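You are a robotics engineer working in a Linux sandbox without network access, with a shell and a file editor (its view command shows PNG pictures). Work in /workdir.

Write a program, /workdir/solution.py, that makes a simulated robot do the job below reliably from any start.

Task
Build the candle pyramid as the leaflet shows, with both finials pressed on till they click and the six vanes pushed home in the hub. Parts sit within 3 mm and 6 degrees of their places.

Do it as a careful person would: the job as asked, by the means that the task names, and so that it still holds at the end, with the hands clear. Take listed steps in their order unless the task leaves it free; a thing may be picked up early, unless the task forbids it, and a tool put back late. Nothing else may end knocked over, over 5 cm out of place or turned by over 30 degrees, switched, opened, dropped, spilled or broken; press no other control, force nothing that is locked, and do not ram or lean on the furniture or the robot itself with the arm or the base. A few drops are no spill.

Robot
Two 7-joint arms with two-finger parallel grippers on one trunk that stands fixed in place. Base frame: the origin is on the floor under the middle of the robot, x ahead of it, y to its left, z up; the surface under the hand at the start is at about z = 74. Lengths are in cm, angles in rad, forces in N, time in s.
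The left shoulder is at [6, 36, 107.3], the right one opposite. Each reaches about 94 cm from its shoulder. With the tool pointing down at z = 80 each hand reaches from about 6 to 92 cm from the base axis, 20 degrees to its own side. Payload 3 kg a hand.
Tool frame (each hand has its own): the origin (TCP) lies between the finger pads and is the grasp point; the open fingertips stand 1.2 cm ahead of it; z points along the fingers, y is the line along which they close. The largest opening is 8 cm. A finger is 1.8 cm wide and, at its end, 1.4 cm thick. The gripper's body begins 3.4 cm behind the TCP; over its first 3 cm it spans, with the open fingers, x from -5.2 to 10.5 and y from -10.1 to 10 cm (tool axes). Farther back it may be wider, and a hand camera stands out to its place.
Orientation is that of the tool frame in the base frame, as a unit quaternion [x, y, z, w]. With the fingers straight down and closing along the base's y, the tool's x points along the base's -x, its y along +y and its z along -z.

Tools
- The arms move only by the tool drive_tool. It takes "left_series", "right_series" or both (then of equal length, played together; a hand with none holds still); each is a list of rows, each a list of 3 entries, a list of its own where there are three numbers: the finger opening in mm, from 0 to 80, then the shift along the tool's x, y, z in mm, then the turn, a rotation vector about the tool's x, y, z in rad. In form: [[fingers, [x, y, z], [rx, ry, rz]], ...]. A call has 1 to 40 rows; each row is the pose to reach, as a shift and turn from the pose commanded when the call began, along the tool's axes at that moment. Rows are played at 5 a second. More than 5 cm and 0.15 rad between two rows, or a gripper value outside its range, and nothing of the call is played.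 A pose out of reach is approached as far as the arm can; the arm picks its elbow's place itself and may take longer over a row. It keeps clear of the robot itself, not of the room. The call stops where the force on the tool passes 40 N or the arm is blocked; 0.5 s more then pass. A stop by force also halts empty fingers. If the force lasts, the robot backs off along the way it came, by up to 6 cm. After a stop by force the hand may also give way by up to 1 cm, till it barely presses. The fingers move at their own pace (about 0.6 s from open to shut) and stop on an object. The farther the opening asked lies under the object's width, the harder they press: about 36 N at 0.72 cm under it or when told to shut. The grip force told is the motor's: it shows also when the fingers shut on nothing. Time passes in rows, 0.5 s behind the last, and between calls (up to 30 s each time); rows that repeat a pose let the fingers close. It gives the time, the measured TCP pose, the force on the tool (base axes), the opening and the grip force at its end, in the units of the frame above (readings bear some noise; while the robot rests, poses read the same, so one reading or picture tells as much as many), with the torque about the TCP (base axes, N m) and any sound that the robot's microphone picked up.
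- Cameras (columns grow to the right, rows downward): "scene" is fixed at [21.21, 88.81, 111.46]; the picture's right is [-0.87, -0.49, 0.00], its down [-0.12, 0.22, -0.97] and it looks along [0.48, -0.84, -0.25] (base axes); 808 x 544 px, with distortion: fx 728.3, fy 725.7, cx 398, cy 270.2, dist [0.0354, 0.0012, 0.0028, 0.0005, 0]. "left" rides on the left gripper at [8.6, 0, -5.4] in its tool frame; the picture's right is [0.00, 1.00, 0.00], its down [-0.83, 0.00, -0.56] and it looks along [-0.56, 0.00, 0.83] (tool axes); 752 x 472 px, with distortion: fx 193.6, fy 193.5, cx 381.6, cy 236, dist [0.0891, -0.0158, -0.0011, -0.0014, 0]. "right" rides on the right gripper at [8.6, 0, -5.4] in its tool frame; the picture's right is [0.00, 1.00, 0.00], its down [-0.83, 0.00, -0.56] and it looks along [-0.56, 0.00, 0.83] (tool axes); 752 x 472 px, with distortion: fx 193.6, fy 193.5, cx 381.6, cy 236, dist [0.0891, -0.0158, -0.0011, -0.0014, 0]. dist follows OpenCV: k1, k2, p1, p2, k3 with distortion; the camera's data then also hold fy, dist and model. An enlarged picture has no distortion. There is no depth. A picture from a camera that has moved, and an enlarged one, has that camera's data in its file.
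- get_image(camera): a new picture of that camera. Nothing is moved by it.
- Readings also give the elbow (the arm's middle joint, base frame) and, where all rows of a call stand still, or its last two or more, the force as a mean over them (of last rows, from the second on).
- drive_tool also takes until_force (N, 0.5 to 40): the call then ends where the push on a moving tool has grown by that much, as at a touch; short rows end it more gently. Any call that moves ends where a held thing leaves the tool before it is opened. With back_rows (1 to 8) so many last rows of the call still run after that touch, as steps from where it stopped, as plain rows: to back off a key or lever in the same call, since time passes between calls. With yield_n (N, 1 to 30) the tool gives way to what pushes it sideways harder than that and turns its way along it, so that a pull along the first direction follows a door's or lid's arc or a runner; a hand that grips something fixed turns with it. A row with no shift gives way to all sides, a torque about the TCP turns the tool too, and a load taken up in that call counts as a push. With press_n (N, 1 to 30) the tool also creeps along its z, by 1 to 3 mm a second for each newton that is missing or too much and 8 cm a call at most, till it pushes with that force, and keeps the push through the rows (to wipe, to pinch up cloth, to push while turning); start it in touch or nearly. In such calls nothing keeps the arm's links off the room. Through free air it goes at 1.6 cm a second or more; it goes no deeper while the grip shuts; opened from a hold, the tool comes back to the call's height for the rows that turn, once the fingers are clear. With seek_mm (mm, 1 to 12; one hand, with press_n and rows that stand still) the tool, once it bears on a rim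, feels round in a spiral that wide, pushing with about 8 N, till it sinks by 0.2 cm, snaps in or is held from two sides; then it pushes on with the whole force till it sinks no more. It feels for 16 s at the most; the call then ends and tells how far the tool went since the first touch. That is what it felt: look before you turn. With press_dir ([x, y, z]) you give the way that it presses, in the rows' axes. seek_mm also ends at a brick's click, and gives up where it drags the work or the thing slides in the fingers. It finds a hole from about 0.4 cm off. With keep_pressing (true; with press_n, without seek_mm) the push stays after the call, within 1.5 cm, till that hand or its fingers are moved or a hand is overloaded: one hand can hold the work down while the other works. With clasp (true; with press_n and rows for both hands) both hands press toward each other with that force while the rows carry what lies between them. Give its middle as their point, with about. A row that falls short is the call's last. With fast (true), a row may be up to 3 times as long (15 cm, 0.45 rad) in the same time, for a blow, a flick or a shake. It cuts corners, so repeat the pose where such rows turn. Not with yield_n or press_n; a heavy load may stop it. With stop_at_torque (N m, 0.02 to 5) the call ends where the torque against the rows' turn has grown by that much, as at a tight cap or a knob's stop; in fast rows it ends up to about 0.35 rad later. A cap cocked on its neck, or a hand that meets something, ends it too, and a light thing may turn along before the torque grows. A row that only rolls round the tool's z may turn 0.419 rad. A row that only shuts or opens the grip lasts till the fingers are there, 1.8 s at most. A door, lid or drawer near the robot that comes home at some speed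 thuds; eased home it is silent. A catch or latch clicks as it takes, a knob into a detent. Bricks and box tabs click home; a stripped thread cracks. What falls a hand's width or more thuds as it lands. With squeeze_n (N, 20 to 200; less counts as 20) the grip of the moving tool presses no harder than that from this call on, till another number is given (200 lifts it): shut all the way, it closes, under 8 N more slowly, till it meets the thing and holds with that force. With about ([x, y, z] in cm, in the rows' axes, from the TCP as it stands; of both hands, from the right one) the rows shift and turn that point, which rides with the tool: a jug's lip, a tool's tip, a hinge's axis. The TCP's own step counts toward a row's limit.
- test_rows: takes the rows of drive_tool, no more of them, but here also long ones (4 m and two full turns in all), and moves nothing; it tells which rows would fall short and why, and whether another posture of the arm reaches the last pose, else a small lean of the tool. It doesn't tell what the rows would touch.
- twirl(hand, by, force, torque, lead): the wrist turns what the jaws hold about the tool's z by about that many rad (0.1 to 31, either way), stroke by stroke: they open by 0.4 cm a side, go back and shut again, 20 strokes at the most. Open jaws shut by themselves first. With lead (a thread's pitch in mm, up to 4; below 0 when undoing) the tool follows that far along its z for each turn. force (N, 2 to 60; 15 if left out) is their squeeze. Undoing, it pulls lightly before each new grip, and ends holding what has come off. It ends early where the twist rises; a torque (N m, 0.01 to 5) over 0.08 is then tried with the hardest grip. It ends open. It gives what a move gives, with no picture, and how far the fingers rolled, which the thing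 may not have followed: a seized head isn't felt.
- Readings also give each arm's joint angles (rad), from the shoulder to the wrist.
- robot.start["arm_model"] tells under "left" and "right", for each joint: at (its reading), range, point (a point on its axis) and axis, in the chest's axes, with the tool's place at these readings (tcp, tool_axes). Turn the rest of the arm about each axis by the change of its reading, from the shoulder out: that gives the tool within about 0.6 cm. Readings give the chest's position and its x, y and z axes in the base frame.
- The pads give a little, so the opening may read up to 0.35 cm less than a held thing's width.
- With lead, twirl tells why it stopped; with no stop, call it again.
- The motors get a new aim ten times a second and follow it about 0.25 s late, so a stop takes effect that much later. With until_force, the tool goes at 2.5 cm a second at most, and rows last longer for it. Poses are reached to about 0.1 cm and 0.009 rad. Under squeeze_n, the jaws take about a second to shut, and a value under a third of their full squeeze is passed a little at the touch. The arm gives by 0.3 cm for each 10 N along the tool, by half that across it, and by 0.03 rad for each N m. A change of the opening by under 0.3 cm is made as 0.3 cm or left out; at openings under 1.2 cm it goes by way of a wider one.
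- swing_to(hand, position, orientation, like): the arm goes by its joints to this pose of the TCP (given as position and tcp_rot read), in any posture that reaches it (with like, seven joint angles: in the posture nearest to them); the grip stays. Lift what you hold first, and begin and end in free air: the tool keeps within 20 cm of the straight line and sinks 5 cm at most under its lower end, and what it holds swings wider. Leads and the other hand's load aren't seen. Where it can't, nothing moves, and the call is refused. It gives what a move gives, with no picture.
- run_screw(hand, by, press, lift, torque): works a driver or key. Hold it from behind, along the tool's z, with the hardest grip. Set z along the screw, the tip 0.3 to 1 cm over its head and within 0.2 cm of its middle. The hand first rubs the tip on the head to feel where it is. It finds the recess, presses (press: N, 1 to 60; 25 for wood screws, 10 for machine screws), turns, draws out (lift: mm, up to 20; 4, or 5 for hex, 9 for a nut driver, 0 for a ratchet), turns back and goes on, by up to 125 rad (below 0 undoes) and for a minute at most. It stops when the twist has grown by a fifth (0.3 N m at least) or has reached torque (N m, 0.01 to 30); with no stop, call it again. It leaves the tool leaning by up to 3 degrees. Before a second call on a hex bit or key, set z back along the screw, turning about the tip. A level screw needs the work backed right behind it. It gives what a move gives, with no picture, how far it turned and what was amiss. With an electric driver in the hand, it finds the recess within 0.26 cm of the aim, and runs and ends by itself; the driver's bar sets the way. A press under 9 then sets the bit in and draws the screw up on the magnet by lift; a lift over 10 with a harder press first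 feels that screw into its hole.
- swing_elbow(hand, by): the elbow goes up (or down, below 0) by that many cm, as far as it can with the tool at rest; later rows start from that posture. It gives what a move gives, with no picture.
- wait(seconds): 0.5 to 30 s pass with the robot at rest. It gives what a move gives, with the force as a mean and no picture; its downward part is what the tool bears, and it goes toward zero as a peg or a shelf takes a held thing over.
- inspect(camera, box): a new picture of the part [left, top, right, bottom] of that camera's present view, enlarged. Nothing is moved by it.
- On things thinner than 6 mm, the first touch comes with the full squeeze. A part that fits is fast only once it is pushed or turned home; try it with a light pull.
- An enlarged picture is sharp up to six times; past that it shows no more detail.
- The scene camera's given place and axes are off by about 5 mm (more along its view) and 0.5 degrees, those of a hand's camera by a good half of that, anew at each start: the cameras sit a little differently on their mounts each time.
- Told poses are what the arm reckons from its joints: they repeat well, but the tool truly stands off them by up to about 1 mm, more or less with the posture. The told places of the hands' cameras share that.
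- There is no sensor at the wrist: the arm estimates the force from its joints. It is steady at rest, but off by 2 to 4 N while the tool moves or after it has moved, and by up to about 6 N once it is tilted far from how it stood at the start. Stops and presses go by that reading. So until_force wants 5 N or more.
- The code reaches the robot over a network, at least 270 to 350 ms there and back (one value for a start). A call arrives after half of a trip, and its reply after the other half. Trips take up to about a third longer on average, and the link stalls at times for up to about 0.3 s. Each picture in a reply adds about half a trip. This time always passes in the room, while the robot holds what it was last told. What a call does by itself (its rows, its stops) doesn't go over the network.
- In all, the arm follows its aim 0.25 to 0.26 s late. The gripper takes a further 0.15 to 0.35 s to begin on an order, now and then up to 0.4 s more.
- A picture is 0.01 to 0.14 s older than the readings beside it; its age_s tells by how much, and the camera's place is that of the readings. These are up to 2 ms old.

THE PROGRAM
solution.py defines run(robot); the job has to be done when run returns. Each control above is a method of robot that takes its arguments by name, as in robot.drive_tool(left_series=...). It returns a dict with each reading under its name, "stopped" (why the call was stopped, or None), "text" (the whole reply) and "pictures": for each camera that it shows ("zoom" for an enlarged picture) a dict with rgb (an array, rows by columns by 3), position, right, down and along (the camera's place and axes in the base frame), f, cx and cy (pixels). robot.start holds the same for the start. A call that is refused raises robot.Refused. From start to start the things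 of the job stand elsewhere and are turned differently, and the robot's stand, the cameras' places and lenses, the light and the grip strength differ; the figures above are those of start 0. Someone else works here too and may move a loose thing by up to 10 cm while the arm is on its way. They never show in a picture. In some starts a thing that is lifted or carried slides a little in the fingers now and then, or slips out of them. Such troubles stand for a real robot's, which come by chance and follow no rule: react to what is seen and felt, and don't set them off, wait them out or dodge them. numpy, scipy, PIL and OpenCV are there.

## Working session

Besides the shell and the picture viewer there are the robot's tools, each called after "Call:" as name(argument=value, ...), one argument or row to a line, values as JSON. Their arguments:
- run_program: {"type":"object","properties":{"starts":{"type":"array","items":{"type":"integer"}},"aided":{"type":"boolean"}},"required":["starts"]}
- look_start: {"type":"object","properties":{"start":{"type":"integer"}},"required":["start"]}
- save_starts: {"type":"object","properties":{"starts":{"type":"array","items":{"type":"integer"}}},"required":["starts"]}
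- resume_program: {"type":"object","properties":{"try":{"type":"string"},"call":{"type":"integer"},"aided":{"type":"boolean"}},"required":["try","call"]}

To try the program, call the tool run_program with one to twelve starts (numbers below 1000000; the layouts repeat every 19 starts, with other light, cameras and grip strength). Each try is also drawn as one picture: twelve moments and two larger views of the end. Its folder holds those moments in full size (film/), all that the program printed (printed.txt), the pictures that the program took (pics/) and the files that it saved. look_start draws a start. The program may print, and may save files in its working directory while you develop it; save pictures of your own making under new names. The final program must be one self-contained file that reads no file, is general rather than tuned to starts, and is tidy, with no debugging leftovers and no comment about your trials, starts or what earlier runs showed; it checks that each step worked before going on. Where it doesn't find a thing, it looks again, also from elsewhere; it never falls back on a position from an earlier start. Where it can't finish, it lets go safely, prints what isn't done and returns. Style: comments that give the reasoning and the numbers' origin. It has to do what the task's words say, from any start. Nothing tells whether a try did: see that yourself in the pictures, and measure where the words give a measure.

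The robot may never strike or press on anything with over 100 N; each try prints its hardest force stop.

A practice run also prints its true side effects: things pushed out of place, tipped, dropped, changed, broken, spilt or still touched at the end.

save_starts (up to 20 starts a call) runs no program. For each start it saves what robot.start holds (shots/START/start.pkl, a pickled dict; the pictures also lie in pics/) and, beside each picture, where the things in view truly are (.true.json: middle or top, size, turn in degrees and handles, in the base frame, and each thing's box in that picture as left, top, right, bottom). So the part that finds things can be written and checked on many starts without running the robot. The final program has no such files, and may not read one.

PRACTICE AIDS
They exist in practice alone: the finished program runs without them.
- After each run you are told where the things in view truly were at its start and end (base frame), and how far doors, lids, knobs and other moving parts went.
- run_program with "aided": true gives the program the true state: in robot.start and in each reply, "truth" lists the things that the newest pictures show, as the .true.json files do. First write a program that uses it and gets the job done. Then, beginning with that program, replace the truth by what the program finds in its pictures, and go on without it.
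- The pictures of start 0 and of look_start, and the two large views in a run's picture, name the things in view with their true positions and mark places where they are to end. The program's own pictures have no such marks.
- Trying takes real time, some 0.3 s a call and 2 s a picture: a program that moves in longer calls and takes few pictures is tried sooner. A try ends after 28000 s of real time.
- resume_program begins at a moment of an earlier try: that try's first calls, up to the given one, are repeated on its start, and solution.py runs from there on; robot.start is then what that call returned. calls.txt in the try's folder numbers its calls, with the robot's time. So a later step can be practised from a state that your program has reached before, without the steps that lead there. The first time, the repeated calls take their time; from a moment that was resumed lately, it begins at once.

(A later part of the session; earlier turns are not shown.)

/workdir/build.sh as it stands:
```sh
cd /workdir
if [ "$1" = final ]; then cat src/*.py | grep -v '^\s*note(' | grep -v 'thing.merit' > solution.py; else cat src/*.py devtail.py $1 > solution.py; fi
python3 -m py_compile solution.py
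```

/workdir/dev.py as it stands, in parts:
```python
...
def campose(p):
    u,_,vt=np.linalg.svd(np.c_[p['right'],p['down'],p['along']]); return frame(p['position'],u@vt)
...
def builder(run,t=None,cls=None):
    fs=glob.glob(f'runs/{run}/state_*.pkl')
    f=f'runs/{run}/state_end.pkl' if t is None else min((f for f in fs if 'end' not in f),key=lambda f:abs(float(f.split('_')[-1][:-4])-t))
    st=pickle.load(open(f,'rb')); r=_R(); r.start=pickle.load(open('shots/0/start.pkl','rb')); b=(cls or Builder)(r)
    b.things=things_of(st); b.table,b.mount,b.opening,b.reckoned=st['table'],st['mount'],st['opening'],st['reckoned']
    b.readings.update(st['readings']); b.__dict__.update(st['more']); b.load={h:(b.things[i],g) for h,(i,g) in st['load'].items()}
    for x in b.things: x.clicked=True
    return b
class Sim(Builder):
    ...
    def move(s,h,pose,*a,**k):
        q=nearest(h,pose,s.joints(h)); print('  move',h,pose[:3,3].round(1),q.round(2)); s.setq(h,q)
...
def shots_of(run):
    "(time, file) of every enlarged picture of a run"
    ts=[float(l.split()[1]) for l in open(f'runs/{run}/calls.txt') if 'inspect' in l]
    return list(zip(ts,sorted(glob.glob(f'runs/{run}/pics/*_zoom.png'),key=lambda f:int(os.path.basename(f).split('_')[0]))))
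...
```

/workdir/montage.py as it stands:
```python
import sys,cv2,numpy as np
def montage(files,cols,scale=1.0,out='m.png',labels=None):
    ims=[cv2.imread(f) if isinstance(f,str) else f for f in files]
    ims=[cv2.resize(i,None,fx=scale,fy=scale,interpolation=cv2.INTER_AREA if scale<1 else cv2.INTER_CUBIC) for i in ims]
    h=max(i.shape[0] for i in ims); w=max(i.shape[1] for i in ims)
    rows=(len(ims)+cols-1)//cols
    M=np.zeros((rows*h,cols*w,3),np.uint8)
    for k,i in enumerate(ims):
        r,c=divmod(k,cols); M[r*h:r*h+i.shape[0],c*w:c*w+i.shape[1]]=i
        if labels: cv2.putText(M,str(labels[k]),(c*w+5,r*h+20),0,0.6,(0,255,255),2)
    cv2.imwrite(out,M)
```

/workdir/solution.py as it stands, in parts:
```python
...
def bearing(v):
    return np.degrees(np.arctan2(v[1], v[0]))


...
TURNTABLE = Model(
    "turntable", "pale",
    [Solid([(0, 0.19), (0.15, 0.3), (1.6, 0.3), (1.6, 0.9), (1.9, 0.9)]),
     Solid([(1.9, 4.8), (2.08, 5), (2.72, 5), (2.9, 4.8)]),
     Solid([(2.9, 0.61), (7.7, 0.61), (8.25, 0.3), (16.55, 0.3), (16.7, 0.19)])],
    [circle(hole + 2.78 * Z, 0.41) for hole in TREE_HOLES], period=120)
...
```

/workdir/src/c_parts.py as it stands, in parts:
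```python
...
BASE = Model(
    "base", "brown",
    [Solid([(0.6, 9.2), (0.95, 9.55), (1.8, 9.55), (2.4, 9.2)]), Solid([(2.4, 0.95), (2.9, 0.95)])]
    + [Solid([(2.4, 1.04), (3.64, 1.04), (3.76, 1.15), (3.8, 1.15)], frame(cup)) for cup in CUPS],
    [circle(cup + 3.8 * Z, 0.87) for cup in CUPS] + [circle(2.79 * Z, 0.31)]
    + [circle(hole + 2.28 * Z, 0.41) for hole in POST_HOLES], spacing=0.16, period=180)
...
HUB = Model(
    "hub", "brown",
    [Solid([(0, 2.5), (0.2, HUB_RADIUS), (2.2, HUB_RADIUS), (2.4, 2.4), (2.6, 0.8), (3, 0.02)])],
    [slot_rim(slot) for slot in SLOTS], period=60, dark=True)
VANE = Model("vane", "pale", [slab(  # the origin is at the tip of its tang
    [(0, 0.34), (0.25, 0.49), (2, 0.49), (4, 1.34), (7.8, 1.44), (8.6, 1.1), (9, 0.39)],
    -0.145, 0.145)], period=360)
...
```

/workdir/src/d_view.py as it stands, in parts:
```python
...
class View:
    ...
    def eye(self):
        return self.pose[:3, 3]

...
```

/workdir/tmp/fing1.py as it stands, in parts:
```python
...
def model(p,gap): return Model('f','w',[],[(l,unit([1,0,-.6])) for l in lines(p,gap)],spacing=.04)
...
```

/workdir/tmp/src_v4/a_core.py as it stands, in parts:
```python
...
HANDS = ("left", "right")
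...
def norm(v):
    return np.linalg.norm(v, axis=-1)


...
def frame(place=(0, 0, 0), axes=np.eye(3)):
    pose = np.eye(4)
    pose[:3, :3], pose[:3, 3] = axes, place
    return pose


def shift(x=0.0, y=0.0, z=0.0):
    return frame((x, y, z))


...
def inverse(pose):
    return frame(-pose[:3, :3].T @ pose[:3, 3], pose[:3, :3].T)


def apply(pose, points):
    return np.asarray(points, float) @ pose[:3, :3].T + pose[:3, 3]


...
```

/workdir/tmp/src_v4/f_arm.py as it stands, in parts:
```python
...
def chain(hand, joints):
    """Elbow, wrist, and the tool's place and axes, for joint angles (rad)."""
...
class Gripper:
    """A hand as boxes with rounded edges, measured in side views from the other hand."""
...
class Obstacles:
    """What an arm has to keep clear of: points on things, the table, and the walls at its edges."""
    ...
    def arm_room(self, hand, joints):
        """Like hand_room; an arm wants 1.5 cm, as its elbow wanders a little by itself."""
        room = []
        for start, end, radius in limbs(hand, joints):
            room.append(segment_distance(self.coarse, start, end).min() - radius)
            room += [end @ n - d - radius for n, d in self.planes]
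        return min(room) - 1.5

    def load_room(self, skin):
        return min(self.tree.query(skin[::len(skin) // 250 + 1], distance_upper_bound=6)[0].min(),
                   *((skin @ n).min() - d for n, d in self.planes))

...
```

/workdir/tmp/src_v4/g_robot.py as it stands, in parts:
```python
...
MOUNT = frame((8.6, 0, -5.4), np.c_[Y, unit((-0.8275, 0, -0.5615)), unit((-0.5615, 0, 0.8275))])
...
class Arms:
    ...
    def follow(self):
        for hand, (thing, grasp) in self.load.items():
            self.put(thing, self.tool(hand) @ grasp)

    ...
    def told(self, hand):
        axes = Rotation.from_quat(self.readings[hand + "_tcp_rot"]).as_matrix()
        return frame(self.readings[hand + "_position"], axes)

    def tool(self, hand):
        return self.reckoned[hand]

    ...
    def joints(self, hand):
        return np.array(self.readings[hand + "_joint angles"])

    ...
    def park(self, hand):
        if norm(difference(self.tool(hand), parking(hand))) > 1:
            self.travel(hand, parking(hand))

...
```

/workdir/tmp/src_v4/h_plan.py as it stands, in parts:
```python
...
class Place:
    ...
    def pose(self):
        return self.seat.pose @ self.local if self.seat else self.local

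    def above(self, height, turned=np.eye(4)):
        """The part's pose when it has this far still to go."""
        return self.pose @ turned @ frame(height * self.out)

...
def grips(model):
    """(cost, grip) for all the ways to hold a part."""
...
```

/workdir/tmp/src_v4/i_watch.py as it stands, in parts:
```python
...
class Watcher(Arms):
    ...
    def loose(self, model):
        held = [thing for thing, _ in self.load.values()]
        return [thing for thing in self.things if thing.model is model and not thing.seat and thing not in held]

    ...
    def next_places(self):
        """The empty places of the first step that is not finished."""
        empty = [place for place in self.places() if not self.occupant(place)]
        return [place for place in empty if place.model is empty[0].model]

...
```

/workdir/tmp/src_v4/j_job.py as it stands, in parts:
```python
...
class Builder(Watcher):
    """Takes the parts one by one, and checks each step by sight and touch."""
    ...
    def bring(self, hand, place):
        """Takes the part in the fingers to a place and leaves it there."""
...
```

View /workdir/tmp/m.jpg

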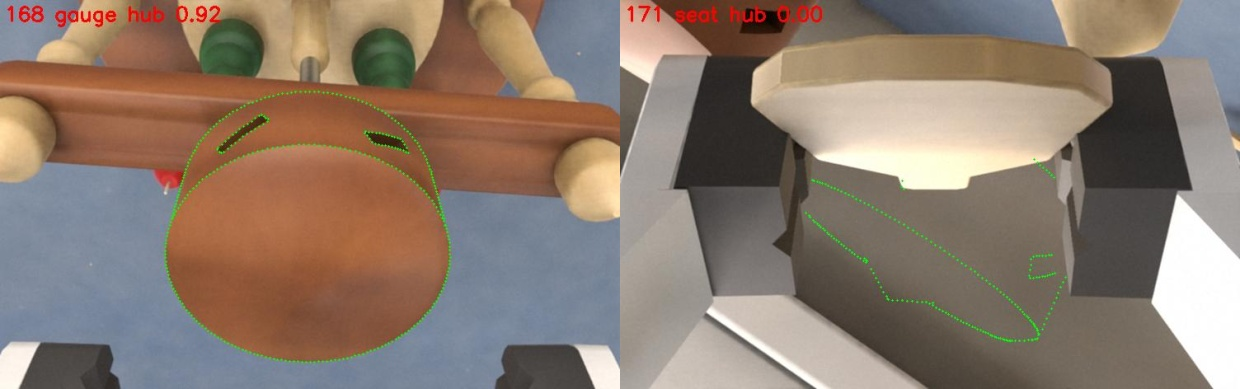

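```bash
cd /workdir && awk '$2>950 && $2<1030' runs/023_start14/calls.txt | tr '\n' ';'; echo; python3 - <<'EOF'
exec(open('/workdir/dev.py').read())
S=shots_of('023_start14')
for t,f in S:
    if 945<t<1030:
        p=json.load(open(f[:-4]+'.json')); T=campose(p)@inverse(MOUNT); print(t,os.path.basename(f),T[:3,3].round(1),T[:3,2].round(2),p['age_s'],p['f'])
b=builder('023_start14',940)
print([ (t.model.name,t.pose[:3,3].round(1)) for t in b.things if t.model in (HUB,BASE)])
EOF
awk '$1>=1016' runs/023_start14/dev.txt | cut -c1-170 | sed 's/  */ /g' | grep -v gauge | head -30
```

```text
452 950.1 s drive_tool;453 951.9 s drive_tool;454 953.3 s drive_tool;455 953.6 s inspect;456 955.7 s drive_tool;457 960.4 s swing_to;458 964.4 s swing_to;459 964.7 s inspect;460 966.2 s drive_tool;461 967.7 s drive_tool;462 972.2 s swing_to;463 974.9 s swing_to;464 975.2 s inspect;465 979.4 s swing_to;466 979.7 s inspect;467 983.7 s swing_to;468 984.0 s inspect;469 987.2 s swing_to;470 987.5 s inspect;471 991.0 s swing_to;472 991.3 s inspect;473 995.7 s swing_to;474 996.0 s inspect;475 1000.7 s swing_to;476 1001.0 s inspect;477 1004.1 s swing_to;478 1004.4 s inspect;479 1009.7 s swing_to;480 1014.9 s swing_to;481 1016.1 s drive_tool;482 1016.4 s inspect;483 1018.8 s drive_tool;484 1019.0 s inspect;485 1020.3 s drive_tool;486 1020.6 s inspect;487 1022.7 s drive_tool;488 1023.1 s inspect;489 1025.4 s drive_tool;490 1025.7 s inspect;491 1027.7 s drive_tool;492 1029.2 s drive_tool;493 1029.5 s inspect;
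946.9 498_zoom.png [ 66.9 -13.   80.4] [-0.5  -0.   -0.87] 0.028 975.4
953.6 503_zoom.png [ 64.3 -12.9  78.5] [-0.5  -0.   -0.86] 0.045 1167.4
964.7 508_zoom.png [41.5 -1.  93.5] [-0.34 -0.47 -0.81] 0.036 1178.1
975.2 513_zoom.png [ 35.   16.9 106. ] [ 0.  0. -1.] 0.052 208.2
979.7 515_zoom.png [ 50.   -1.1 106. ] [ 0.  0. -1.] 0.046 208.2
984.0 517_zoom.png [ 63.   16.9 105.1] [-0.  0. -1.] 0.031 208.2
987.5 519_zoom.png [ 55.   21.  106.1] [ 0. -0. -1.] 0.024 208.2
991.3 522_zoom.png [ 53.1   6.9 106. ] [-0. -0. -1.] 0.053 208.2
996.0 524_zoom.png [ 40.    5.9 102.9] [-0.05 -0.19 -0.98] 0.047 605.3
1001.0 526_zoom.png [ 23.6  -5.9 102.9] [ 0.19 -0.01 -0.98] 0.044 601.7
1004.4 528_zoom.png [ 29.    3.8 102.9] [ 0.12 -0.15 -0.98] 0.05 601.7
1016.4 532_zoom.png [34.4  3.2 93.5] [-0.31 -0.49 -0.81] 0.036 1178.1
1019.0 534_zoom.png [36.8  1.6 93.2] [-0.42 -0.41 -0.81] 0.038 1178.1
1020.6 536_zoom.png [36.7  1.6 93.2] [-0.42 -0.41 -0.81] 0.048 1178.1
1023.1 538_zoom.png [36.8  0.7 93.2] [-0.42 -0.41 -0.81] 0.033 1160.3
1025.7 540_zoom.png [36.7 -0.5 93.1] [-0.42 -0.39 -0.82] 0.038 1133.5
1029.5 543_zoom.png [38.4  1.  96.3] [-0.42 -0.39 -0.82] 0.027 990.7
[('hub', array([ 43.3, -11.2,  90.5])), ('base', array([ 43.2, -11.2,  74. ]))]
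1016 seat #187 hub 0.96 [-0.09 0.02 -0.01] [ -0.1 0. -13.5]
1016 load #188 vane 0.96 [ 0.17 -0. -0.08] [-0.1 0.2 -0. ]
1016 miss [-1.96 -0.59 0.3 ] [ -1.6 -6.5 -11.6]
1019 seat #189 hub 0.96 [-0.02 0.02 0. ] [0. 0.1 0. ]
1019 load #190 vane 0.98 [-0. -0. -0.] [0. 0. 0.]
1019 miss [ 0.05 0.11 -0.03] [-0.2 -0. -0.2]
1020 seat #191 hub 0.95 [-0. -0.02 0.01] [ 0. -0. -0.1]
1020 load #192 vane 0.96 [ 0. 0. -0.] [-0. -0. -0.]
1020 miss [-0.03 0.04 0.01] [-0.2 -0.1 -0.3]
1023 seat #193 hub 0.99 [ 0.01 -0.02 -0.01] [ 1.2 -0. 0.4]
1023 load #194 vane 0.96 [-0. 0. 0.] [-0. 0. -0.]
1023 short 0.91 [0.91 0.05 0.04] [-0.2 1. -1.2]
1025 seat #195 hub 0.95 [-0.04 -0.22 0.02] [-1.4 -0.1 0.2]
1025 load #196 vane 0.96 [ 0. -0. -0.] [-0. -0.1 0. ]
1025 short -0.10 [-0.1 -0.02 -0.01] [-0.1 -1.2 0.4]
1029 seat #197 hub 0.93 [ 0.03 0.21 -0.01] [-2. -0.1 1.2]
1029 plan vane [ 63.2 -17.9 75.3] 6.8 cpu243 right [ 5.7 -0. 0.66] pitch -30 
1040 look #199 vane 0.98 [-0.02 -0.03 -0.02] [ 0. -0. 0.2]
1047 gap 2.71 2.80 30.70
1049 load #200 vane 0.98 [-0.01 -0. 0.09] [-0.1 -0.2 0.4]
1052 REFUSED swing_to it found no way there; nothing moved
1062 seat #201 hub 0.94 [ 0.07 -0.01 -0.02] [ 0. -0.1 0.2]
1062 load #202 vane 0.95 [0. 0. 0.] [ 0.1 -0. -0. ]
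1062 miss [-1.72 -0.02 -0.03] [ 0.2 -0.1 0.5]
1064 seat #203 hub 0.94 [0.05 0.01 0.03] [-0. -0. -0.1]
1064 load #204 vane 0.94 [ 0. -0. -0.] [ 0. 0. -0.]
1064 miss [-0.13 -0. -0.08] [ 0.1 -0.3 -0.1]
1065 seat #205 hub 0.96 [-0.02 -0. -0.02] [0. 0. 0.2]
1065 load #206 vane 0.94 [-0. 0. 0.] [ 0. -0. -0.]
1065 miss [ 0.03 -0.02 0.05] [-0.3 0.1 0.5]
```

View /workdir/runs/023_start14/film.png

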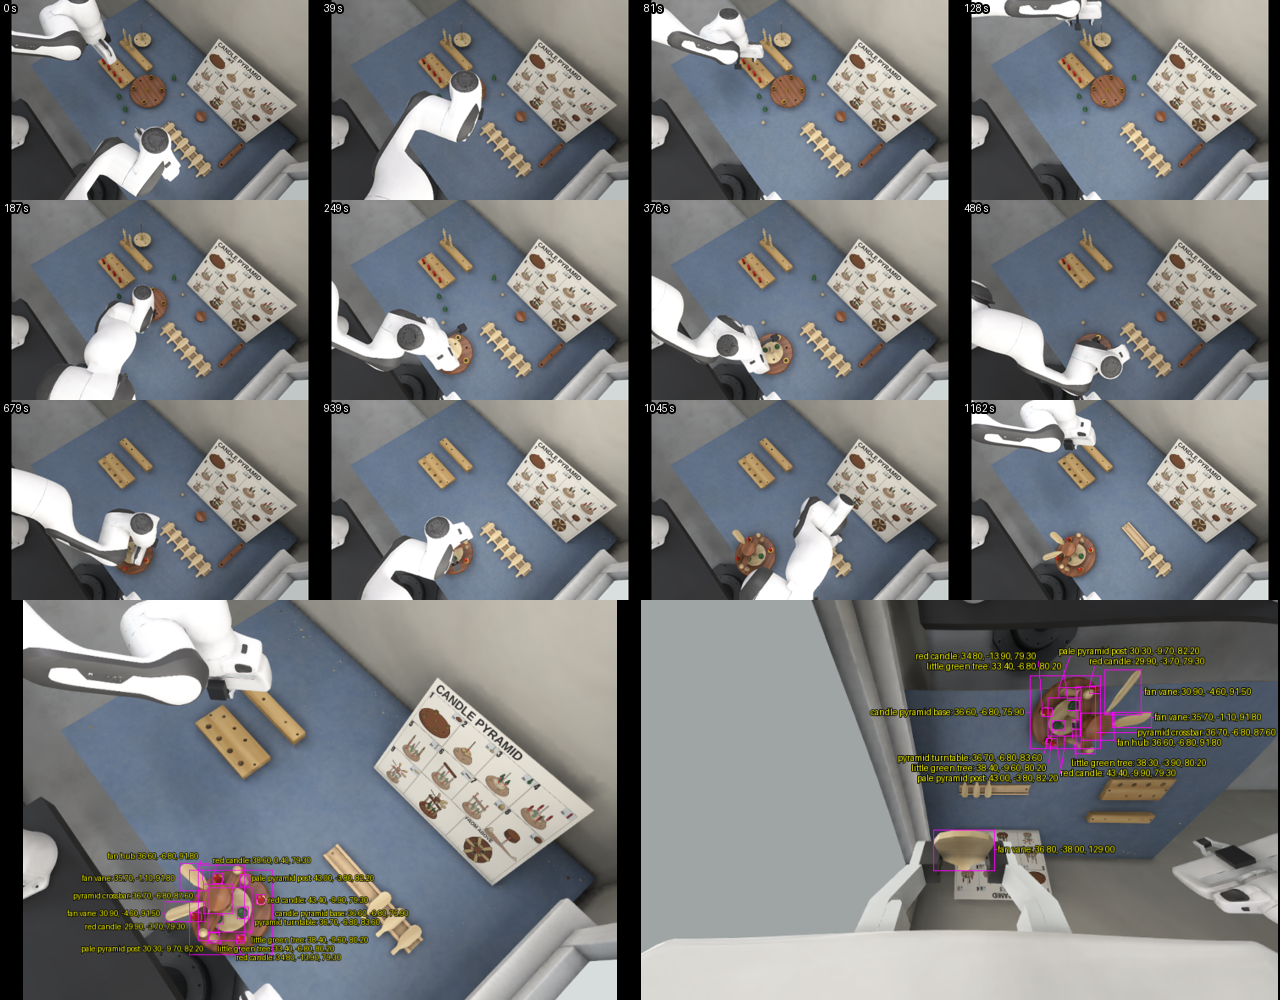

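```bash
cd /workdir && grep -E "press|FORCE|down" runs/023_start14/dev.txt | cut -c1-200 | sed 's/  */ /g' | grep -E "[34][0-9]\.|force|FORCE" | head; python3 - <<'EOF'
exec(open('/workdir/dev.py').read())
for t in (940,1029):
    b=builder('023_start14',t); print([ (x.model.name,x.pose[:3,3].round(1),round(bearing(x.pose[:3,0]),1)) for x in b.things if x.model in (HUB,BASE,TURNTABLE)])
EOF
cat > tmp/rp.py <<'EOF'
def run(robot):
    def show(tag):
        r = robot.get_image(camera="scene")
        print(tag, [(t.get("name"), t.get("middle") or t.get("top"), t.get("turn")) for t in r["truth"] if "base" in str(t.get("name")) or "hub" in str(t.get("name"))], r["text"][:80])
    print({k: v for k, v in robot.start.items() if k.startswith("right") or k == "time"})
    show("start")
    robot.wait(seconds=3); show("later")
EOF
cp solution.py tmp/sol_keep.py; cp tmp/rp.py solution.py
```

```text
627 press 28 {} stopped in row 8 (left hand): the force on the tool passed its limit at 42 [-0. 0. 0.] [0. 0. 1.]
806 FORCE drive_tool drive<press<push_in<insert<bring None [ 0. 2. 15.] [ 1. -0. -1.]
828 press 30 {} None [-0. 2. 0.] [ 2. -2. 32.] heard: snap
829 FORCE drive_tool drive<press<click_home<step<_step None [-0. 2. 0.] [ 1. -1. 15.]
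[('hub', array([ 43.3, -11.2,  90.5]), np.float64(101.4)), ('turntable', array([ 43.2, -11.2,  75.2]), np.float64(11.6)), ('base', array([ 43.2, -11.2,  74. ]), np.float64(160.1))]
[('hub', array([36.6, -6.9, 90.6]), np.float64(93.0)), ('turntable', array([36.7, -6.9, 75.4]), np.float64(60.7)), ('base', array([36.7, -6.9, 74. ]), np.float64(-155.1))]
```

Call:
resume_program(
  try="023_start14",
  call=456,
  aided=true,
)

```text
start 14: the program ran to its end; ended at 961 s after 3 calls; force stops 1, the hardest at 42 N; side effects: pyramid vane is still touched; picture: runs/024_start14/film.png
truly, at the start (base frame, cm): candle pyramid base middle [69.4, 9.4, 75.9], turned -94.0 degrees; pyramid turntable middle [87.6, 36.7, 82.3], turned 113.0 degrees; little green tree middle [53.8, 8.7, 76.8], turned 98.0 degrees; little green tree middle [85.1, 6.1, 76.8], turned 92.0 degrees; little green tree middle [55.7, 16.4, 76.8], turned 155.0 degrees; red candle middle [61.4, 38.0, 77.7], turned -90.0 degrees; red candle middle [61.4, 33.0, 77.7], turned -90.0 degrees; red candle middle [61.4, 28.0, 77.7], turned -90.0 degrees; red candle middle [61.4, 23.0, 77.7], turned -90.0 degrees; pale pyramid post middle [78.5, 35.0, 82.5], turned -90.0 degrees; pale pyramid post middle [78.5, 40.0, 82.5], turned -90.0 degrees; pyramid crossbar middle [78.7, -41.8, 74.7], turned 0.0 degrees; fan hub middle [80.8, -18.9, 75.2], turned -97.0 degrees; fan vane middle [63.3, -13.0, 75.4], turned 0.0 degrees; fan vane middle [63.3, -18.0, 75.4], turned 0.0 degrees; fan vane middle [63.3, -23.0, 75.4], turned 0.0 degrees
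truly, at the end (base frame, cm): candle pyramid base middle [43.3, -11.2, 75.9], turned -20.0 degrees; pyramid turntable middle [43.3, -11.2, 83.6], turned 101.0 degrees; little green tree middle [46.6, -10.5, 80.2], turned 9.0 degrees; little green tree middle [42.3, -14.3, 80.2], turned 142.0 degrees; little green tree middle [41.2, -8.7, 80.2], turned -54.0 degrees; red candle middle [40.8, -4.2, 79.3], turned -150.0 degrees; red candle middle [49.7, -7.5, 79.3], turned 69.0 degrees; red candle middle [45.9, -18.2, 79.3], turned 69.0 degrees; red candle middle [36.9, -14.9, 79.3], turned 9.0 degrees; pale pyramid post middle [36.8, -8.8, 82.1], turned 166.0 degrees; pale pyramid post middle [49.9, -13.6, 82.1], turned -161.0 degrees; pyramid crossbar middle [43.4, -11.2, 87.6], turned 160.0 degrees; fan hub middle [43.4, -11.2, 91.8], turned -19.0 degrees; fan vane middle [63.3, -13.0, 81.8], turned 0.0 degrees; fan vane middle [63.3, -18.0, 75.4], turned 0.0 degrees; fan vane middle [63.3, -23.0, 75.4], turned 0.0 degrees
{'time': 955.7, 'right_position': [64.39, -13.05, 82.41], 'right_tcp_rot': [0.966, -0.001, -0.26, 0.001], 'right_ft_force': [-0.6, 0.0, -2.0], 'right_ft_torque': [0.03, 0.15, -0.12], 'right_finger_gap': 2.7, 'right_finger_force': 30.6, 'right_joint angles': [0.182, 0.874, 0.195, 1.367, 0.019, 1.41, -2.8], 'right_elbow': [34.71, -29.09, 121.4], "right joints allow a turn about the tool's z of": [5.236, -1.222]}
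start [('candle pyramid base', None, None), ('fan hub', None, None)] taken
later [('candle pyramid base', None, None), ('fan hub', None, None)] taken
```

```bash
cd /workdir && ls tmp/sol_keep.py && python3 - <<'EOF'
exec(open('/workdir/dev.py').read())
import json
print(json.load(open(sorted(glob.glob('shots/0/pics/*.true.json'))[0]))[:1] if isinstance(json.load(open(sorted(glob.glob('shots/0/pics/*.true.json'))[0])),list) else str(json.load(open(sorted(glob.glob('shots/0/pics/*.true.json'))[0])))[:400])
EOF
cat mkres.py; grep -n "dark" src/*.py | head
```

```text
tmp/sol_keep.py
{'time_s': 0.0, 'things': [{'name': 'candle pyramid base', 'centre': [73.0, -0.7, 75.9], 'size': [19.0, 19.0, 3.8], 'yaw': 95.0, 'tilt': 0, 'foot_top_z': [74.0, 77.8], 'box': [224, 160, 351, 268]}, {'name': 'pyramid turntable', 'centre': [75.3, 44.9, 82.3], 'size': [10.0, 10.0, 16.7], 'yaw': -111.0, 'tilt': 0, 'foot_top_z': [74.0, 90.7], 'box': [532, 207, 685, 316]}, {'name': 'little green tree', 
# python3 mkres.py RUN TIME -> tmp/res.py (state restore) and prints the call number
import sys,pickle,base64,glob
d='runs/'+sys.argv[1]; f=min(glob.glob(d+'/state_*.pkl'),key=lambda f:abs(pickle.load(open(f,'rb'))['readings']['time']-float(sys.argv[2])))
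st=pickle.load(open(f,'rb')); t=st['readings']['time']
calls=[l.split() for l in open(d+'/calls.txt') if l[0].isdigit()]
n=[c for c in calls if float(c[1])<=t+.06][-1]
lens={h:{k:v for k,v in pickle.load(open('shots/0/start.pkl','rb'))['pictures'][h].items() if k!='rgb'} for h in('left','right')}
open('tmp/res.py','w').write(f"""
import base64 as _b64
_ST=_pk.loads(_b64.b64decode({base64.b64encode(pickle.dumps((st,lens)))!r}))
_i1=Arms.__init__
def _init2(self,robot):
    _i1(self,robot); st,lens=_ST; M={{m.name:m for m in list(KIT)+list(FIXTURES)}}
    self.lens=lens; self.things=[Thing(M[n],p) for n,p,_ in st['things']]
    for t,(_,_,i) in zip(self.things,st['things']): t.seat=None if i is None else self.things[i]
    self.table,self.mount,self.opening=st['table'],st['mount'],st['opening']
    self.readings={{**st['readings'],**self.readings}}; self.__dict__.update(st.get('more',dict(sited=True,surveys=1)))
    for t in self.things: t.clicked=True
    self.load={{h:(self.things[i],g) for h,(i,g) in st['load'].items()}}
    self.calibrate=lambda h:True; r0=self.reach; rec=self.survey
    def first(): self.reach=r0; self.survey=rec
    self.reach=lambda *a:True; self.survey=first
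Arms.__init__=_init2
""")
print(f,n)
src/b_shape.py:89:    def __init__(self, name, colour, solids, marks=(), spacing=0.1, period=0, dark=False):
src/b_shape.py:92:        self.dark = dark  # whether its marks, which run counter-clockwise, are sure to be dark inside
src/b_shape.py:106:        self.inward = np.cross(self.left, self.tangents) * (self.mark & dark)[:, None]
src/b_shape.py:161:                      model.period, model.dark)
src/c_parts.py:31:    [circle(hole + 2.78 * Z, 0.41) for hole in TREE_HOLES], period=120, dark=True)
src/c_parts.py:49:    [slot_rim(slot) for slot in SLOTS], period=60, dark=True)
src/d_view.py:74:        # A hole is dark inside, which tells its rim from that of the peg which is held before it.
```

```bash
cd /workdir && export OMP_NUM_THREADS=1 && python3 mkres.py 023_start14 940 && cat > tmp/x.py <<'EOF'

def run(robot):
    b = Builder(robot); hand = "right"
    def show(tag):
        r = robot.get_image(camera="scene")
        print(tag, b.readings["time"], b.tool(hand)[:3, 3].round(1), b.joints(hand).round(2), [(t["name"][-4:], t["centre"], t["yaw"]) for t in r["truth"] if "base" in t["name"] or "hub" in t["name"]])
    b.reckoned = {h: b.told(h) for h in HANDS}; b.opening[hand] = 0
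    vane = min(b.loose(VANE), key=lambda t: norm(t.middle - (63.3, -13, 75)))
    b.load[hand] = vane, inverse(grips(VANE)[0][1]); b.follow()
    place = min(b.next_places(), key=lambda p: norm(p.above(3.4)[:3, 3] + 5.7 * p.pose[:3, 0] - (41.5, -1, 93.5)))
    c0 = b.call
    def call(name, **k):
        try: r = c0(name, **k)
        except robot.Refused as e: print("refused", np.round(k.get("like"), 2)); raise
        show(name); return r
    b.call = call; b.insert = lambda *a: 1 / 0
    show("start")
    try: b.bring(hand, place)
    except ZeroDivisionError: pass
EOF
cat tmp/res.py tmp/x.py > tmp/x2.py && bash build.sh tmp/x2.py
```

```text
runs/023_start14/state_940.0.pkl ['446', '940.0', 's', 'drive_tool']
```

Call:
resume_program(
  try="023_start14",
  call=456,
  aided=true,
)

```text
start 14: the program ran to its end; ended at 968 s after 8 calls; force stops 0; side effects: pyramid vane is still touched; picture: runs/025_start14/film.png
truly, at the start (base frame, cm): candle pyramid base middle [69.4, 9.4, 75.9], turned -94.0 degrees; pyramid turntable middle [87.6, 36.7, 82.3], turned 113.0 degrees; little green tree middle [53.8, 8.7, 76.8], turned 98.0 degrees; little green tree middle [85.1, 6.1, 76.8], turned 92.0 degrees; little green tree middle [55.7, 16.4, 76.8], turned 155.0 degrees; red candle middle [61.4, 38.0, 77.7], turned -90.0 degrees; red candle middle [61.4, 33.0, 77.7], turned -90.0 degrees; red candle middle [61.4, 28.0, 77.7], turned -90.0 degrees; red candle middle [61.4, 23.0, 77.7], turned -90.0 degrees; pale pyramid post middle [78.5, 35.0, 82.5], turned -90.0 degrees; pale pyramid post middle [78.5, 40.0, 82.5], turned -90.0 degrees; pyramid crossbar middle [78.7, -41.8, 74.7], turned 0.0 degrees; fan hub middle [80.8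, -18.9, 75.2], turned -97.0 degrees; fan vane middle [63.3, -13.0, 75.4], turned 0.0 degrees; fan vane middle [63.3, -18.0, 75.4], turned 0.0 degrees; fan vane middle [63.3, -23.0, 75.4], turned 0.0 degrees
truly, at the end (base frame, cm): candle pyramid base middle [38.9, -7.8, 75.9], turned 7.0 degrees; pyramid turntable middle [38.9, -7.8, 83.6], turned 131.0 degrees; little green tree middle [41.4, -5.7, 80.2], turned 38.0 degrees; little green tree middle [39.5, -11.1, 80.2], turned 171.0 degrees; little green tree middle [35.8, -6.7, 80.2], turned -24.0 degrees; red candle middle [33.5, -2.8, 79.3], turned -122.0 degrees; red candle middle [42.9, -1.6, 79.3], turned 96.0 degrees; red candle middle [44.3, -12.9, 79.3], turned 98.0 degrees; red candle middle [34.9, -14.1, 79.3], turned 36.0 degrees; pale pyramid post middle [32.0, -8.7, 82.2], turned -166.0 degrees; pale pyramid post middle [45.8, -6.9, 82.2], turned -131.0 degrees; pyramid crossbar middle [38.9, -7.8, 87.6], turned -173.0 degrees; fan hub middle [38.9, -7.8, 91.8], turned 11.0 degrees; fan vane middle [41.5, -2.0, 92.8], turned 101.0 degrees; fan vane middle [63.3, -18.0, 75.4], turned 0.0 degrees; fan vane middle [63.3, -23.0, 75.4], turned 0.0 degrees
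start 955.7 [ 64.4 -13.   82.4] [ 0.18  0.87  0.2   1.37  0.02  1.41 -2.8 ] [('base', [43.3, -11.2, 75.9], -20.0), (' hub', [43.4, -11.2, 91.8], -19.0)]
refused [ 1.7   0.6  -1.05  1.82  0.3   1.64  1.69]
swing_to 961.6 [52.6 -6.2 86. ] [ 0.91  0.73 -0.39  1.59  0.14  1.52 -0.54] [('base', [38.9, -7.8, 75.9], 7.0), (' hub', [38.9, -7.8, 91.8], 11.0)]
swing_to 966.1 [41.6 -1.  97.4] [ 1.74  0.65 -1.11  1.82  0.34  1.65  1.66] [('base', [38.9, -7.8, 75.9], 7.0), (' hub', [38.9, -7.8, 91.8], 11.0)]
drive_tool 967.8 [41.6 -1.  93.4] [ 1.71  0.69 -1.05  1.84  0.38  1.58  1.64] [('base', [38.9, -7.8, 75.9], 7.0), (' hub', [38.9, -7.8, 91.8], 11.0)]
```

```bash
cd /workdir && export OMP_NUM_THREADS=1 && python3 - <<'EOF'
exec(open('/workdir/dev.py').read())
b=builder('023_start14',940); hand='right'
vane=min(b.loose(VANE),key=lambda t:norm(t.middle-(63.3,-13,75))); grasp=inverse(grips(VANE)[0][1])
base=b.loose(BASE)[0]
pyr=[t for t in b.things if t.seat or t is base]
O=Obstacles([t.skin for t in pyr],b.table)
q0=np.array([0.182,0.874,0.195,1.367,0.019,1.41,-2.8]); q1=np.array([0.91,0.73,-0.39,1.59,0.14,1.52,-0.54]); q2=np.array([1.74,0.65,-1.11,1.82,0.34,1.65,1.66])
for q in np.vstack([np.linspace(q0,q1,11),np.linspace(q1,q2,6)]):
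    T=frame(*chain(hand,q)[2:]); G=Gripper(T,2.7)
    loc=apply(inverse(T),O.points); out=abs(loc[:,None]-G.centres)-G.halves; d=norm(out.clip(0))+out.max(-1).clip(None,0)-G.radii
    i,j=np.unravel_index(d.argmin(),d.shape)
    print(T[:3,3].round(1),'hand %.1f box %d at'%(d.min(),j),O.points[i].round(1),loc[i].round(1),'load %.1f arm %.1f'%(O.load_room(apply(T@grasp,VANE.skin)),O.arm_room(hand,q)))
EOF
```

```text
[ 64.4 -13.1  82.4] hand 10.7 box 7 at [ 51.2 -13.7  88.1] [-14.3   0.6   1.7] load 7.6 arm 11.9
[ 63.  -12.2  82.2] hand 9.2 box 7 at [ 51.2 -13.7  88.1] [-12.6   4.3   1. ] load 7.2 arm 12.4
[ 61.7 -11.3  82.1] hand 8.4 box 7 at [ 51.1 -13.2  88.2] [-10.2   6.9   0.5] load 6.8 arm 11.7
[ 60.4 -10.6  82.2] hand 5.8 box 6 at [ 50.9 -14.4  88.1] [-6.5  9.9  0.5] load 5.0 arm 11.1
[59.2 -9.9 82.4] hand 3.3 box 6 at [ 50.5 -13.7  89.6] [-3.9 11.3 -0.8] load 4.1 arm 10.6
[58.1 -9.2 82.7] hand 2.7 box 6 at [ 50.5 -13.3  89.6] [-0.4 11.  -0.9] load 3.7 arm 10.4
[57.  -8.6 83.1] hand 2.6 box 6 at [ 50.  -13.3  90. ] [ 2.8 10.4 -0.8] load 3.6 arm 10.3
[55.9 -8.  83.7] hand 3.4 box 0 at [49.9 -7.6 82.1] [-1.8  4.3  4.1] load 3.6 arm 10.3
[54.9 -7.4 84.4] hand 3.1 box 0 at [49.9 -7.6 82.1] [-0.7  3.3  4.3] load 3.2 arm 10.5
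[53.8 -6.9 85.1] hand 3.3 box 0 at [49.7 -7.2 82.1] [-0.4  2.5  4.5] load 3.1 arm 10.8
[52.8 -6.3 86. ] hand 3.7 box 0 at [49.7 -7.2 82.1] [-0.4  1.4  4.9] load 3.1 arm 11.4
[52.8 -6.3 86. ] hand 3.7 box 0 at [49.7 -7.2 82.1] [-0.4  1.4  4.9] load 3.1 arm 11.4
[50.8 -5.5 87.6] hand 4.1 box 3 at [ 50.  -12.5  87.7] [ 3.3 -5.3  3.4] load 2.9 arm 12.5
[48.7 -4.5 89.6] hand 3.3 box 3 at [45.5 -9.6 90.9] [ 3.4 -4.3  2.8] load 3.2 arm 14.2
[46.5 -3.5 92. ] hand 2.7 box 3 at [44.5 -8.7 92.7] [ 0.1 -4.9  2.8] load 3.9 arm 16.2
[44.3 -2.5 94.6] hand 4.2 box 3 at [43.1 -8.5 92.7] [-3.  -2.9  4.8] load 2.1 arm 18.5
[41.8 -1.5 97.2] hand 6.7 box 0 at [43.4 -8.5 92.7] [-5.1  2.   6.4] load 3.3 arm 21.1
```

View /workdir/runs/025_start14/film.png

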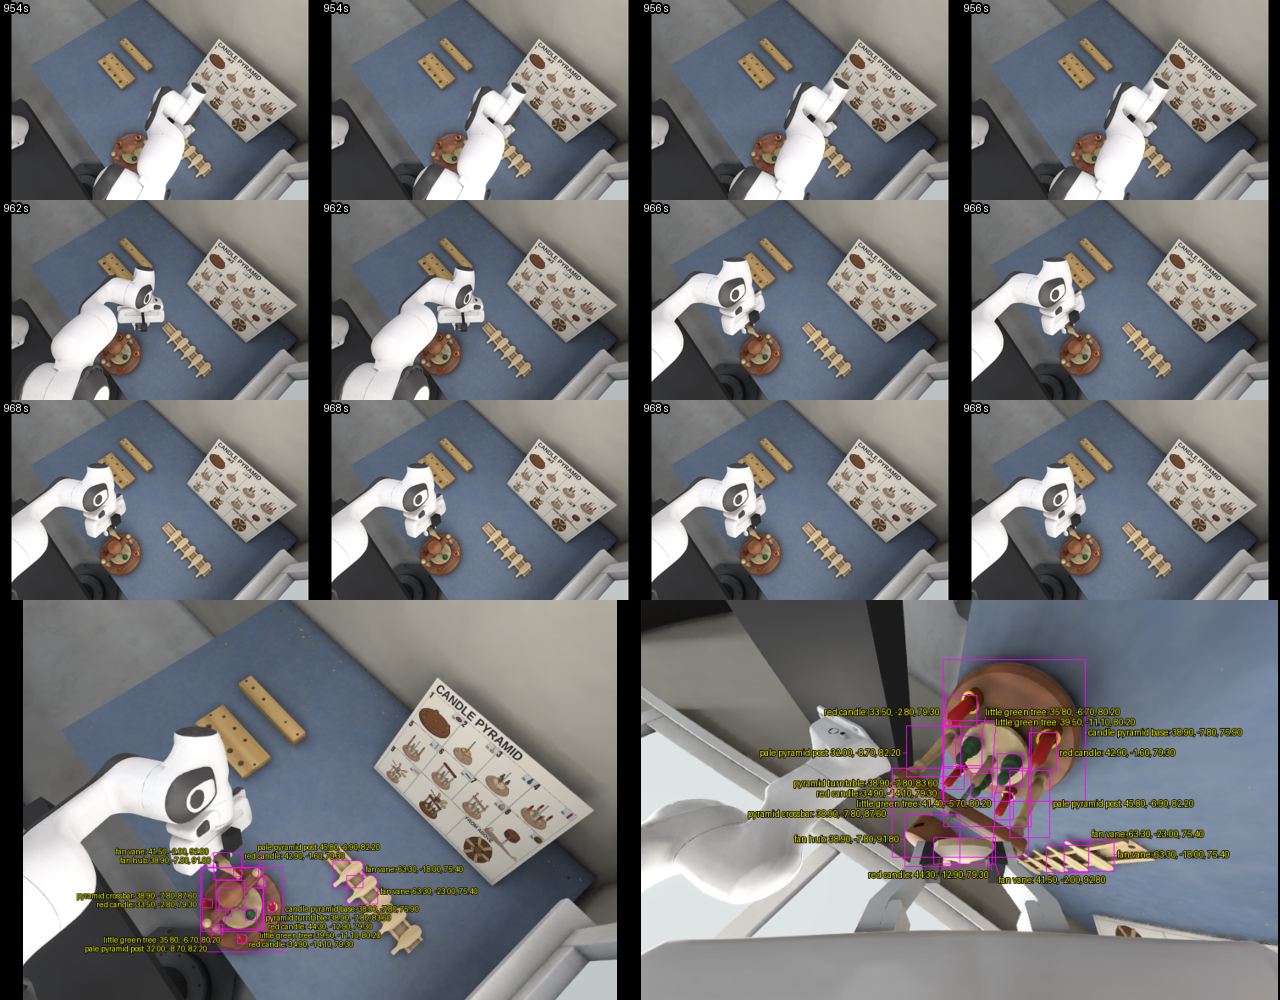

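```bash
cd /workdir && export OMP_NUM_THREADS=1 && cat > tmp/x.py <<'EOF'

def run(robot):
    b = Builder(robot); hand = "right"
    def show(tag):
        r = robot.get_image(camera="scene")
        print(tag, [(t["centre"], t["yaw"]) for t in r["truth"] if "base" in t["name"]])
    b.reckoned = {h: b.told(h) for h in HANDS}; b.opening[hand] = 0
    def go(q, quiet=False):
        q = np.array(q); q0 = b.joints(hand); t0 = b.readings["time"]; p, a = chain(hand, q)[2:]
        try:
            r = b.call("swing_to", hand=hand, position=p.tolist(), like=q.tolist(), orientation=Rotation.from_matrix(a).as_quat().tolist())
            if not quiet: print("dq", (q - q0).round(2), "t %.1f" % (r["time"] - t0), "err", (b.joints(hand) - q).round(2), [l for l in r["text"].split("\n") if not l.startswith(("left", "right", "chest", "time"))])
        except robot.Refused as e:
            print("dq", (q - q0).round(2), "REFUSED"); b.call("wait", seconds=0.5)
    q0 = b.joints(hand); q2 = np.array([1.7, 0.6, -1.05, 1.82, 0.3, 1.64, 1.69])
    for q in np.linspace(q0, q2, 11)[1:]: go(q, True)
    show("pieces")
    b.move(hand, shift(z=14) @ b.tool(hand))
    h = np.array([0.18, 0.35, 0.2, 1.5, 0.02, 1.41, 1.69]); go(h)
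    e = np.eye(7)
    for d in (-0.5, -1, -2, -3, -3.5, -4.5): go(h + d * e[6]); go(h)
    go(h + .7 * e[0] - .6 * e[2]); go(h)
    go(h + .7 * e[0] - .6 * e[2] - 2.2 * e[6]); go(h)
    go(h + 1.4 * e[0] - 1.2 * e[2]); go(h)
    go(h + 1.4 * e[0] - 1.2 * e[2] - 4.4 * e[6]); go(h)
EOF
cat tmp/res.py tmp/x.py > tmp/x2.py && bash build.sh tmp/x2.py
```

```text
(no output)
```

Call:
resume_program(
  try="023_start14",
  call=456,
  aided=true,
)

```text
start 14: the program ran to its end; ended at 1062 s after 33 calls; force stops 0; side effects: pyramid vane is still touched; picture: runs/026_start14/film.png
truly, at the start (base frame, cm): candle pyramid base middle [69.4, 9.4, 75.9], turned -94.0 degrees; pyramid turntable middle [87.6, 36.7, 82.3], turned 113.0 degrees; little green tree middle [53.8, 8.7, 76.8], turned 98.0 degrees; little green tree middle [85.1, 6.1, 76.8], turned 92.0 degrees; little green tree middle [55.7, 16.4, 76.8], turned 155.0 degrees; red candle middle [61.4, 38.0, 77.7], turned -90.0 degrees; red candle middle [61.4, 33.0, 77.7], turned -90.0 degrees; red candle middle [61.4, 28.0, 77.7], turned -90.0 degrees; red candle middle [61.4, 23.0, 77.7], turned -90.0 degrees; pale pyramid post middle [78.5, 35.0, 82.5], turned -90.0 degrees; pale pyramid post middle [78.5, 40.0, 82.5], turned -90.0 degrees; pyramid crossbar middle [78.7, -41.8, 74.7], turned 0.0 degrees; fan hub middle [80.8, -18.9, 75.2], turned -97.0 degrees; fan vane middle [63.3, -13.0, 75.4], turned 0.0 degrees; fan vane middle [63.3, -18.0, 75.4], turned 0.0 degrees; fan vane middle [63.3, -23.0, 75.4], turned 0.0 degrees
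truly, at the end (base frame, cm): candle pyramid base middle [43.3, -11.2, 75.9], turned -20.0 degrees; pyramid turntable middle [43.3, -11.2, 83.6], turned 101.0 degrees; little green tree middle [46.6, -10.5, 80.2], turned 9.0 degrees; little green tree middle [42.3, -14.3, 80.2], turned 142.0 degrees; little green tree middle [41.2, -8.7, 80.2], turned -54.0 degrees; red candle middle [40.8, -4.2, 79.3], turned -150.0 degrees; red candle middle [49.7, -7.5, 79.3], turned 69.0 degrees; red candle middle [45.9, -18.2, 79.3], turned 69.0 degrees; red candle middle [36.9, -14.9, 79.3], turned 9.0 degrees; pale pyramid post middle [36.8, -8.8, 82.1], turned 166.0 degrees; pale pyramid post middle [49.9, -13.6, 82.1], turned -161.0 degrees; pyramid crossbar middle [43.4, -11.2, 87.6], turned 160.0 degrees; fan hub middle [43.4, -11.2, 91.8], turned -19.0 degrees; fan vane middle [65.7, -13.0, 109.5], turned 100.0 degrees; fan vane middle [63.3, -18.0, 75.4], turned 0.0 degrees; fan vane middle [63.3, -23.0, 75.4], turned 0.0 degrees
 [-0.01 -0.    0.02  0.   -0.01 -0.    0.01] ['stops so far: 1, the hardest at 42 N']
dq [ 0.01  0.   -0.02 -0.    0.01  0.    0.99] t 2.3 err [ 0.02  0.   -0.03 -0.    0.01  0.   -0.01] ['stops so far: 1, the hardest at 42 N']
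dq [-0.02 -0.    0.03  0.   -0.01 -0.   -1.99] t 3.8 err [-0.03  0.    0.04 -0.   -0.02  0.    0.01] ['stops so far: 1, the hardest at 42 N']
dq [ 0.03 -0.   -0.04  0.    0.02 -0.    1.99] t 3.6 err [ 0.02 -0.   -0.03  0.    0.01  0.   -0.01] ['stops so far: 1, the hardest at 42 N']
dq [-0.02  0.    0.03 -0.   -0.01  0.   -2.99] t 5.1 err [-0.02  0.    0.02  0.   -0.01 -0.    0.01] ['stops so far: 1, the hardest at 42 N']
dq [ 0.02 -0.   -0.02 -0.    0.01  0.    2.99] t 5.0 err [ 0.03 -0.   -0.04  0.    0.01 -0.   -0.01] ['stops so far: 1, the hardest at 42 N']
dq [-0.03  0.    0.04 -0.   -0.01  0.   -3.49] t 5.6 err [-0.01 -0.    0.01  0.01 -0.   -0.01  0.01] ['stops so far: 1, the hardest at 42 N']
dq [ 0.01  0.   -0.01 -0.01  0.    0.01  3.5 ] t 5.8 err [ 0.02  0.   -0.02 -0.    0.01  0.   -0.01] ['stops so far: 1, the hardest at 42 N']
dq [-0.02 -0.    0.02  0.   -0.01  0.   -4.49] t 7.1 err [-0.01 -0.    0.01  0.   -0.   -0.    0.  ] ['stops so far: 1, the hardest at 42 N']
dq [ 0.01  0.   -0.01 -0.    0.    0.    4.5 ] t 7.0 err [ 0.03 -0.   -0.04  0.    0.01 -0.   -0.01] ['stops so far: 1, the hardest at 42 N']
dq [ 0.67  0.   -0.56 -0.   -0.01  0.    0.01] t 2.1 err [-0.02 -0.    0.03  0.   -0.01  0.    0.  ] ['stops so far: 1, the hardest at 42 N']
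dq [-0.68  0.    0.57 -0.    0.01  0.   -0.  ] t 2.1 err [ 0.01 -0.   -0.01  0.    0.01 -0.   -0.  ] ['stops so far: 1, the hardest at 42 N']
dq [ 0.69  0.   -0.59 -0.   -0.01  0.   -2.2 ] t 4.0 err [-0.01 -0.    0.02 -0.   -0.01  0.    0.  ] ['stops so far: 1, the hardest at 42 N']
dq [-0.69  0.    0.58  0.    0.01  0.    2.2 ] t 4.0 err [ 0.02  0.   -0.02 -0.    0.    0.   -0.01] ['stops so far: 1, the hardest at 42 N']
dq [ 1.38 -0.   -1.18  0.   -0.    0.    0.01] t 3.2 err [-0.03 -0.01  0.05 -0.   -0.02  0.    0.02] ['stops so far: 1, the hardest at 42 N']
dq [-1.37  0.01  1.16  0.    0.02  0.   -0.02] t 3.2 err [ 0.01 -0.   -0.01 -0.    0.    0.   -0.  ] ['stops so far: 1, the hardest at 42 N']
dq [ 1.39  0.   -1.19  0.   -0.    0.   -4.4 ] t 6.9 err [-0.07 -0.04  0.1   0.   -0.05 -0.    0.03] ['stops so far: 1, the hardest at 42 N']
dq [-1.33  0.04  1.1  -0.    0.05  0.    4.37] t 6.8 err [ 0.02 -0.   -0.03  0.01  0.01 -0.01 -0.01] ['stops so far: 1, the hardest at 42 N']
```

```bash
cd /workdir && export OMP_NUM_THREADS=1 && python3 - <<'EOF'
import json,glob
for s in (0,1,2,3,4,5):
    T={}
    for f in glob.glob(f'shots/{s}/pics/*.true.json'):
        for t in json.load(open(f))['things']: T[tuple(t['centre'])]=t['name']
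    print(s,[(n[-8:],c) for c,n in T.items() if c[0]<76 and -26<c[1]<10 and (c[2]>76 or 'base' in n)])
EOF
cat > tmp/x.py <<'EOF'

def run(robot):
    b = Builder(robot); hand = "right"
    b.park("left"); b.park("right")
    def go(q, quiet=False):
        q = np.array(q); q0 = b.joints(hand); t0 = b.readings["time"]; p, a = chain(hand, q)[2:]
        try:
            r = b.call("swing_to", hand=hand, position=p.tolist(), like=q.tolist(), orientation=Rotation.from_matrix(a).as_quat().tolist())
            if not quiet: print("z %.0f %.0f" % (chain(hand, q0)[2][2], p[2]), "extra t %.1f" % (r["time"] - t0 - 0.85 - abs(q - q0).max() / 0.72), "err", (b.joints(hand) - q).round(2))
        except robot.Refused as e:
            print("z %.0f %.0f" % (chain(hand, q0)[2][2], p[2]), "REFUSED"); b.call("wait", seconds=0.5)
    q0 = np.array([0.182,0.874,0.195,1.367,0.019,1.41,-2.8]); q2 = np.array([1.7, 0.6, -1.05, 1.82, 0.3, 1.64, 1.69]); e = np.eye(7)
    for up in (0.3, 0.15, 0.07, 0):
        a, c = q0 - up * e[1], q2 - up * e[1]
        go(q0 - 0.4 * e[1], True); go(a, True); print("up", up); go(c); go(q2 - 0.4 * e[1], True)
        go(q0 - 0.4 * e[1], True); go(a, True); go((a + c) / 2); go((a + c) / 2 - 0.4 * e[1], True)
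EOF
bash build.sh tmp/x.py
```

```text
0 [('mid base', (73.0, -0.7, 75.9))]
1 []
2 [('mid base', (56.8, 1.1, 75.9)), ('een tree', (42.7, 7.8, 76.8))]
3 [('mid base', (51.7, -0.5, 75.9)), ('urntable', (73.4, 8.0, 82.3))]
4 [('een tree', (60.2, 1.5, 76.8))]
5 [('een tree', (42.8, 9.5, 76.8))]
```

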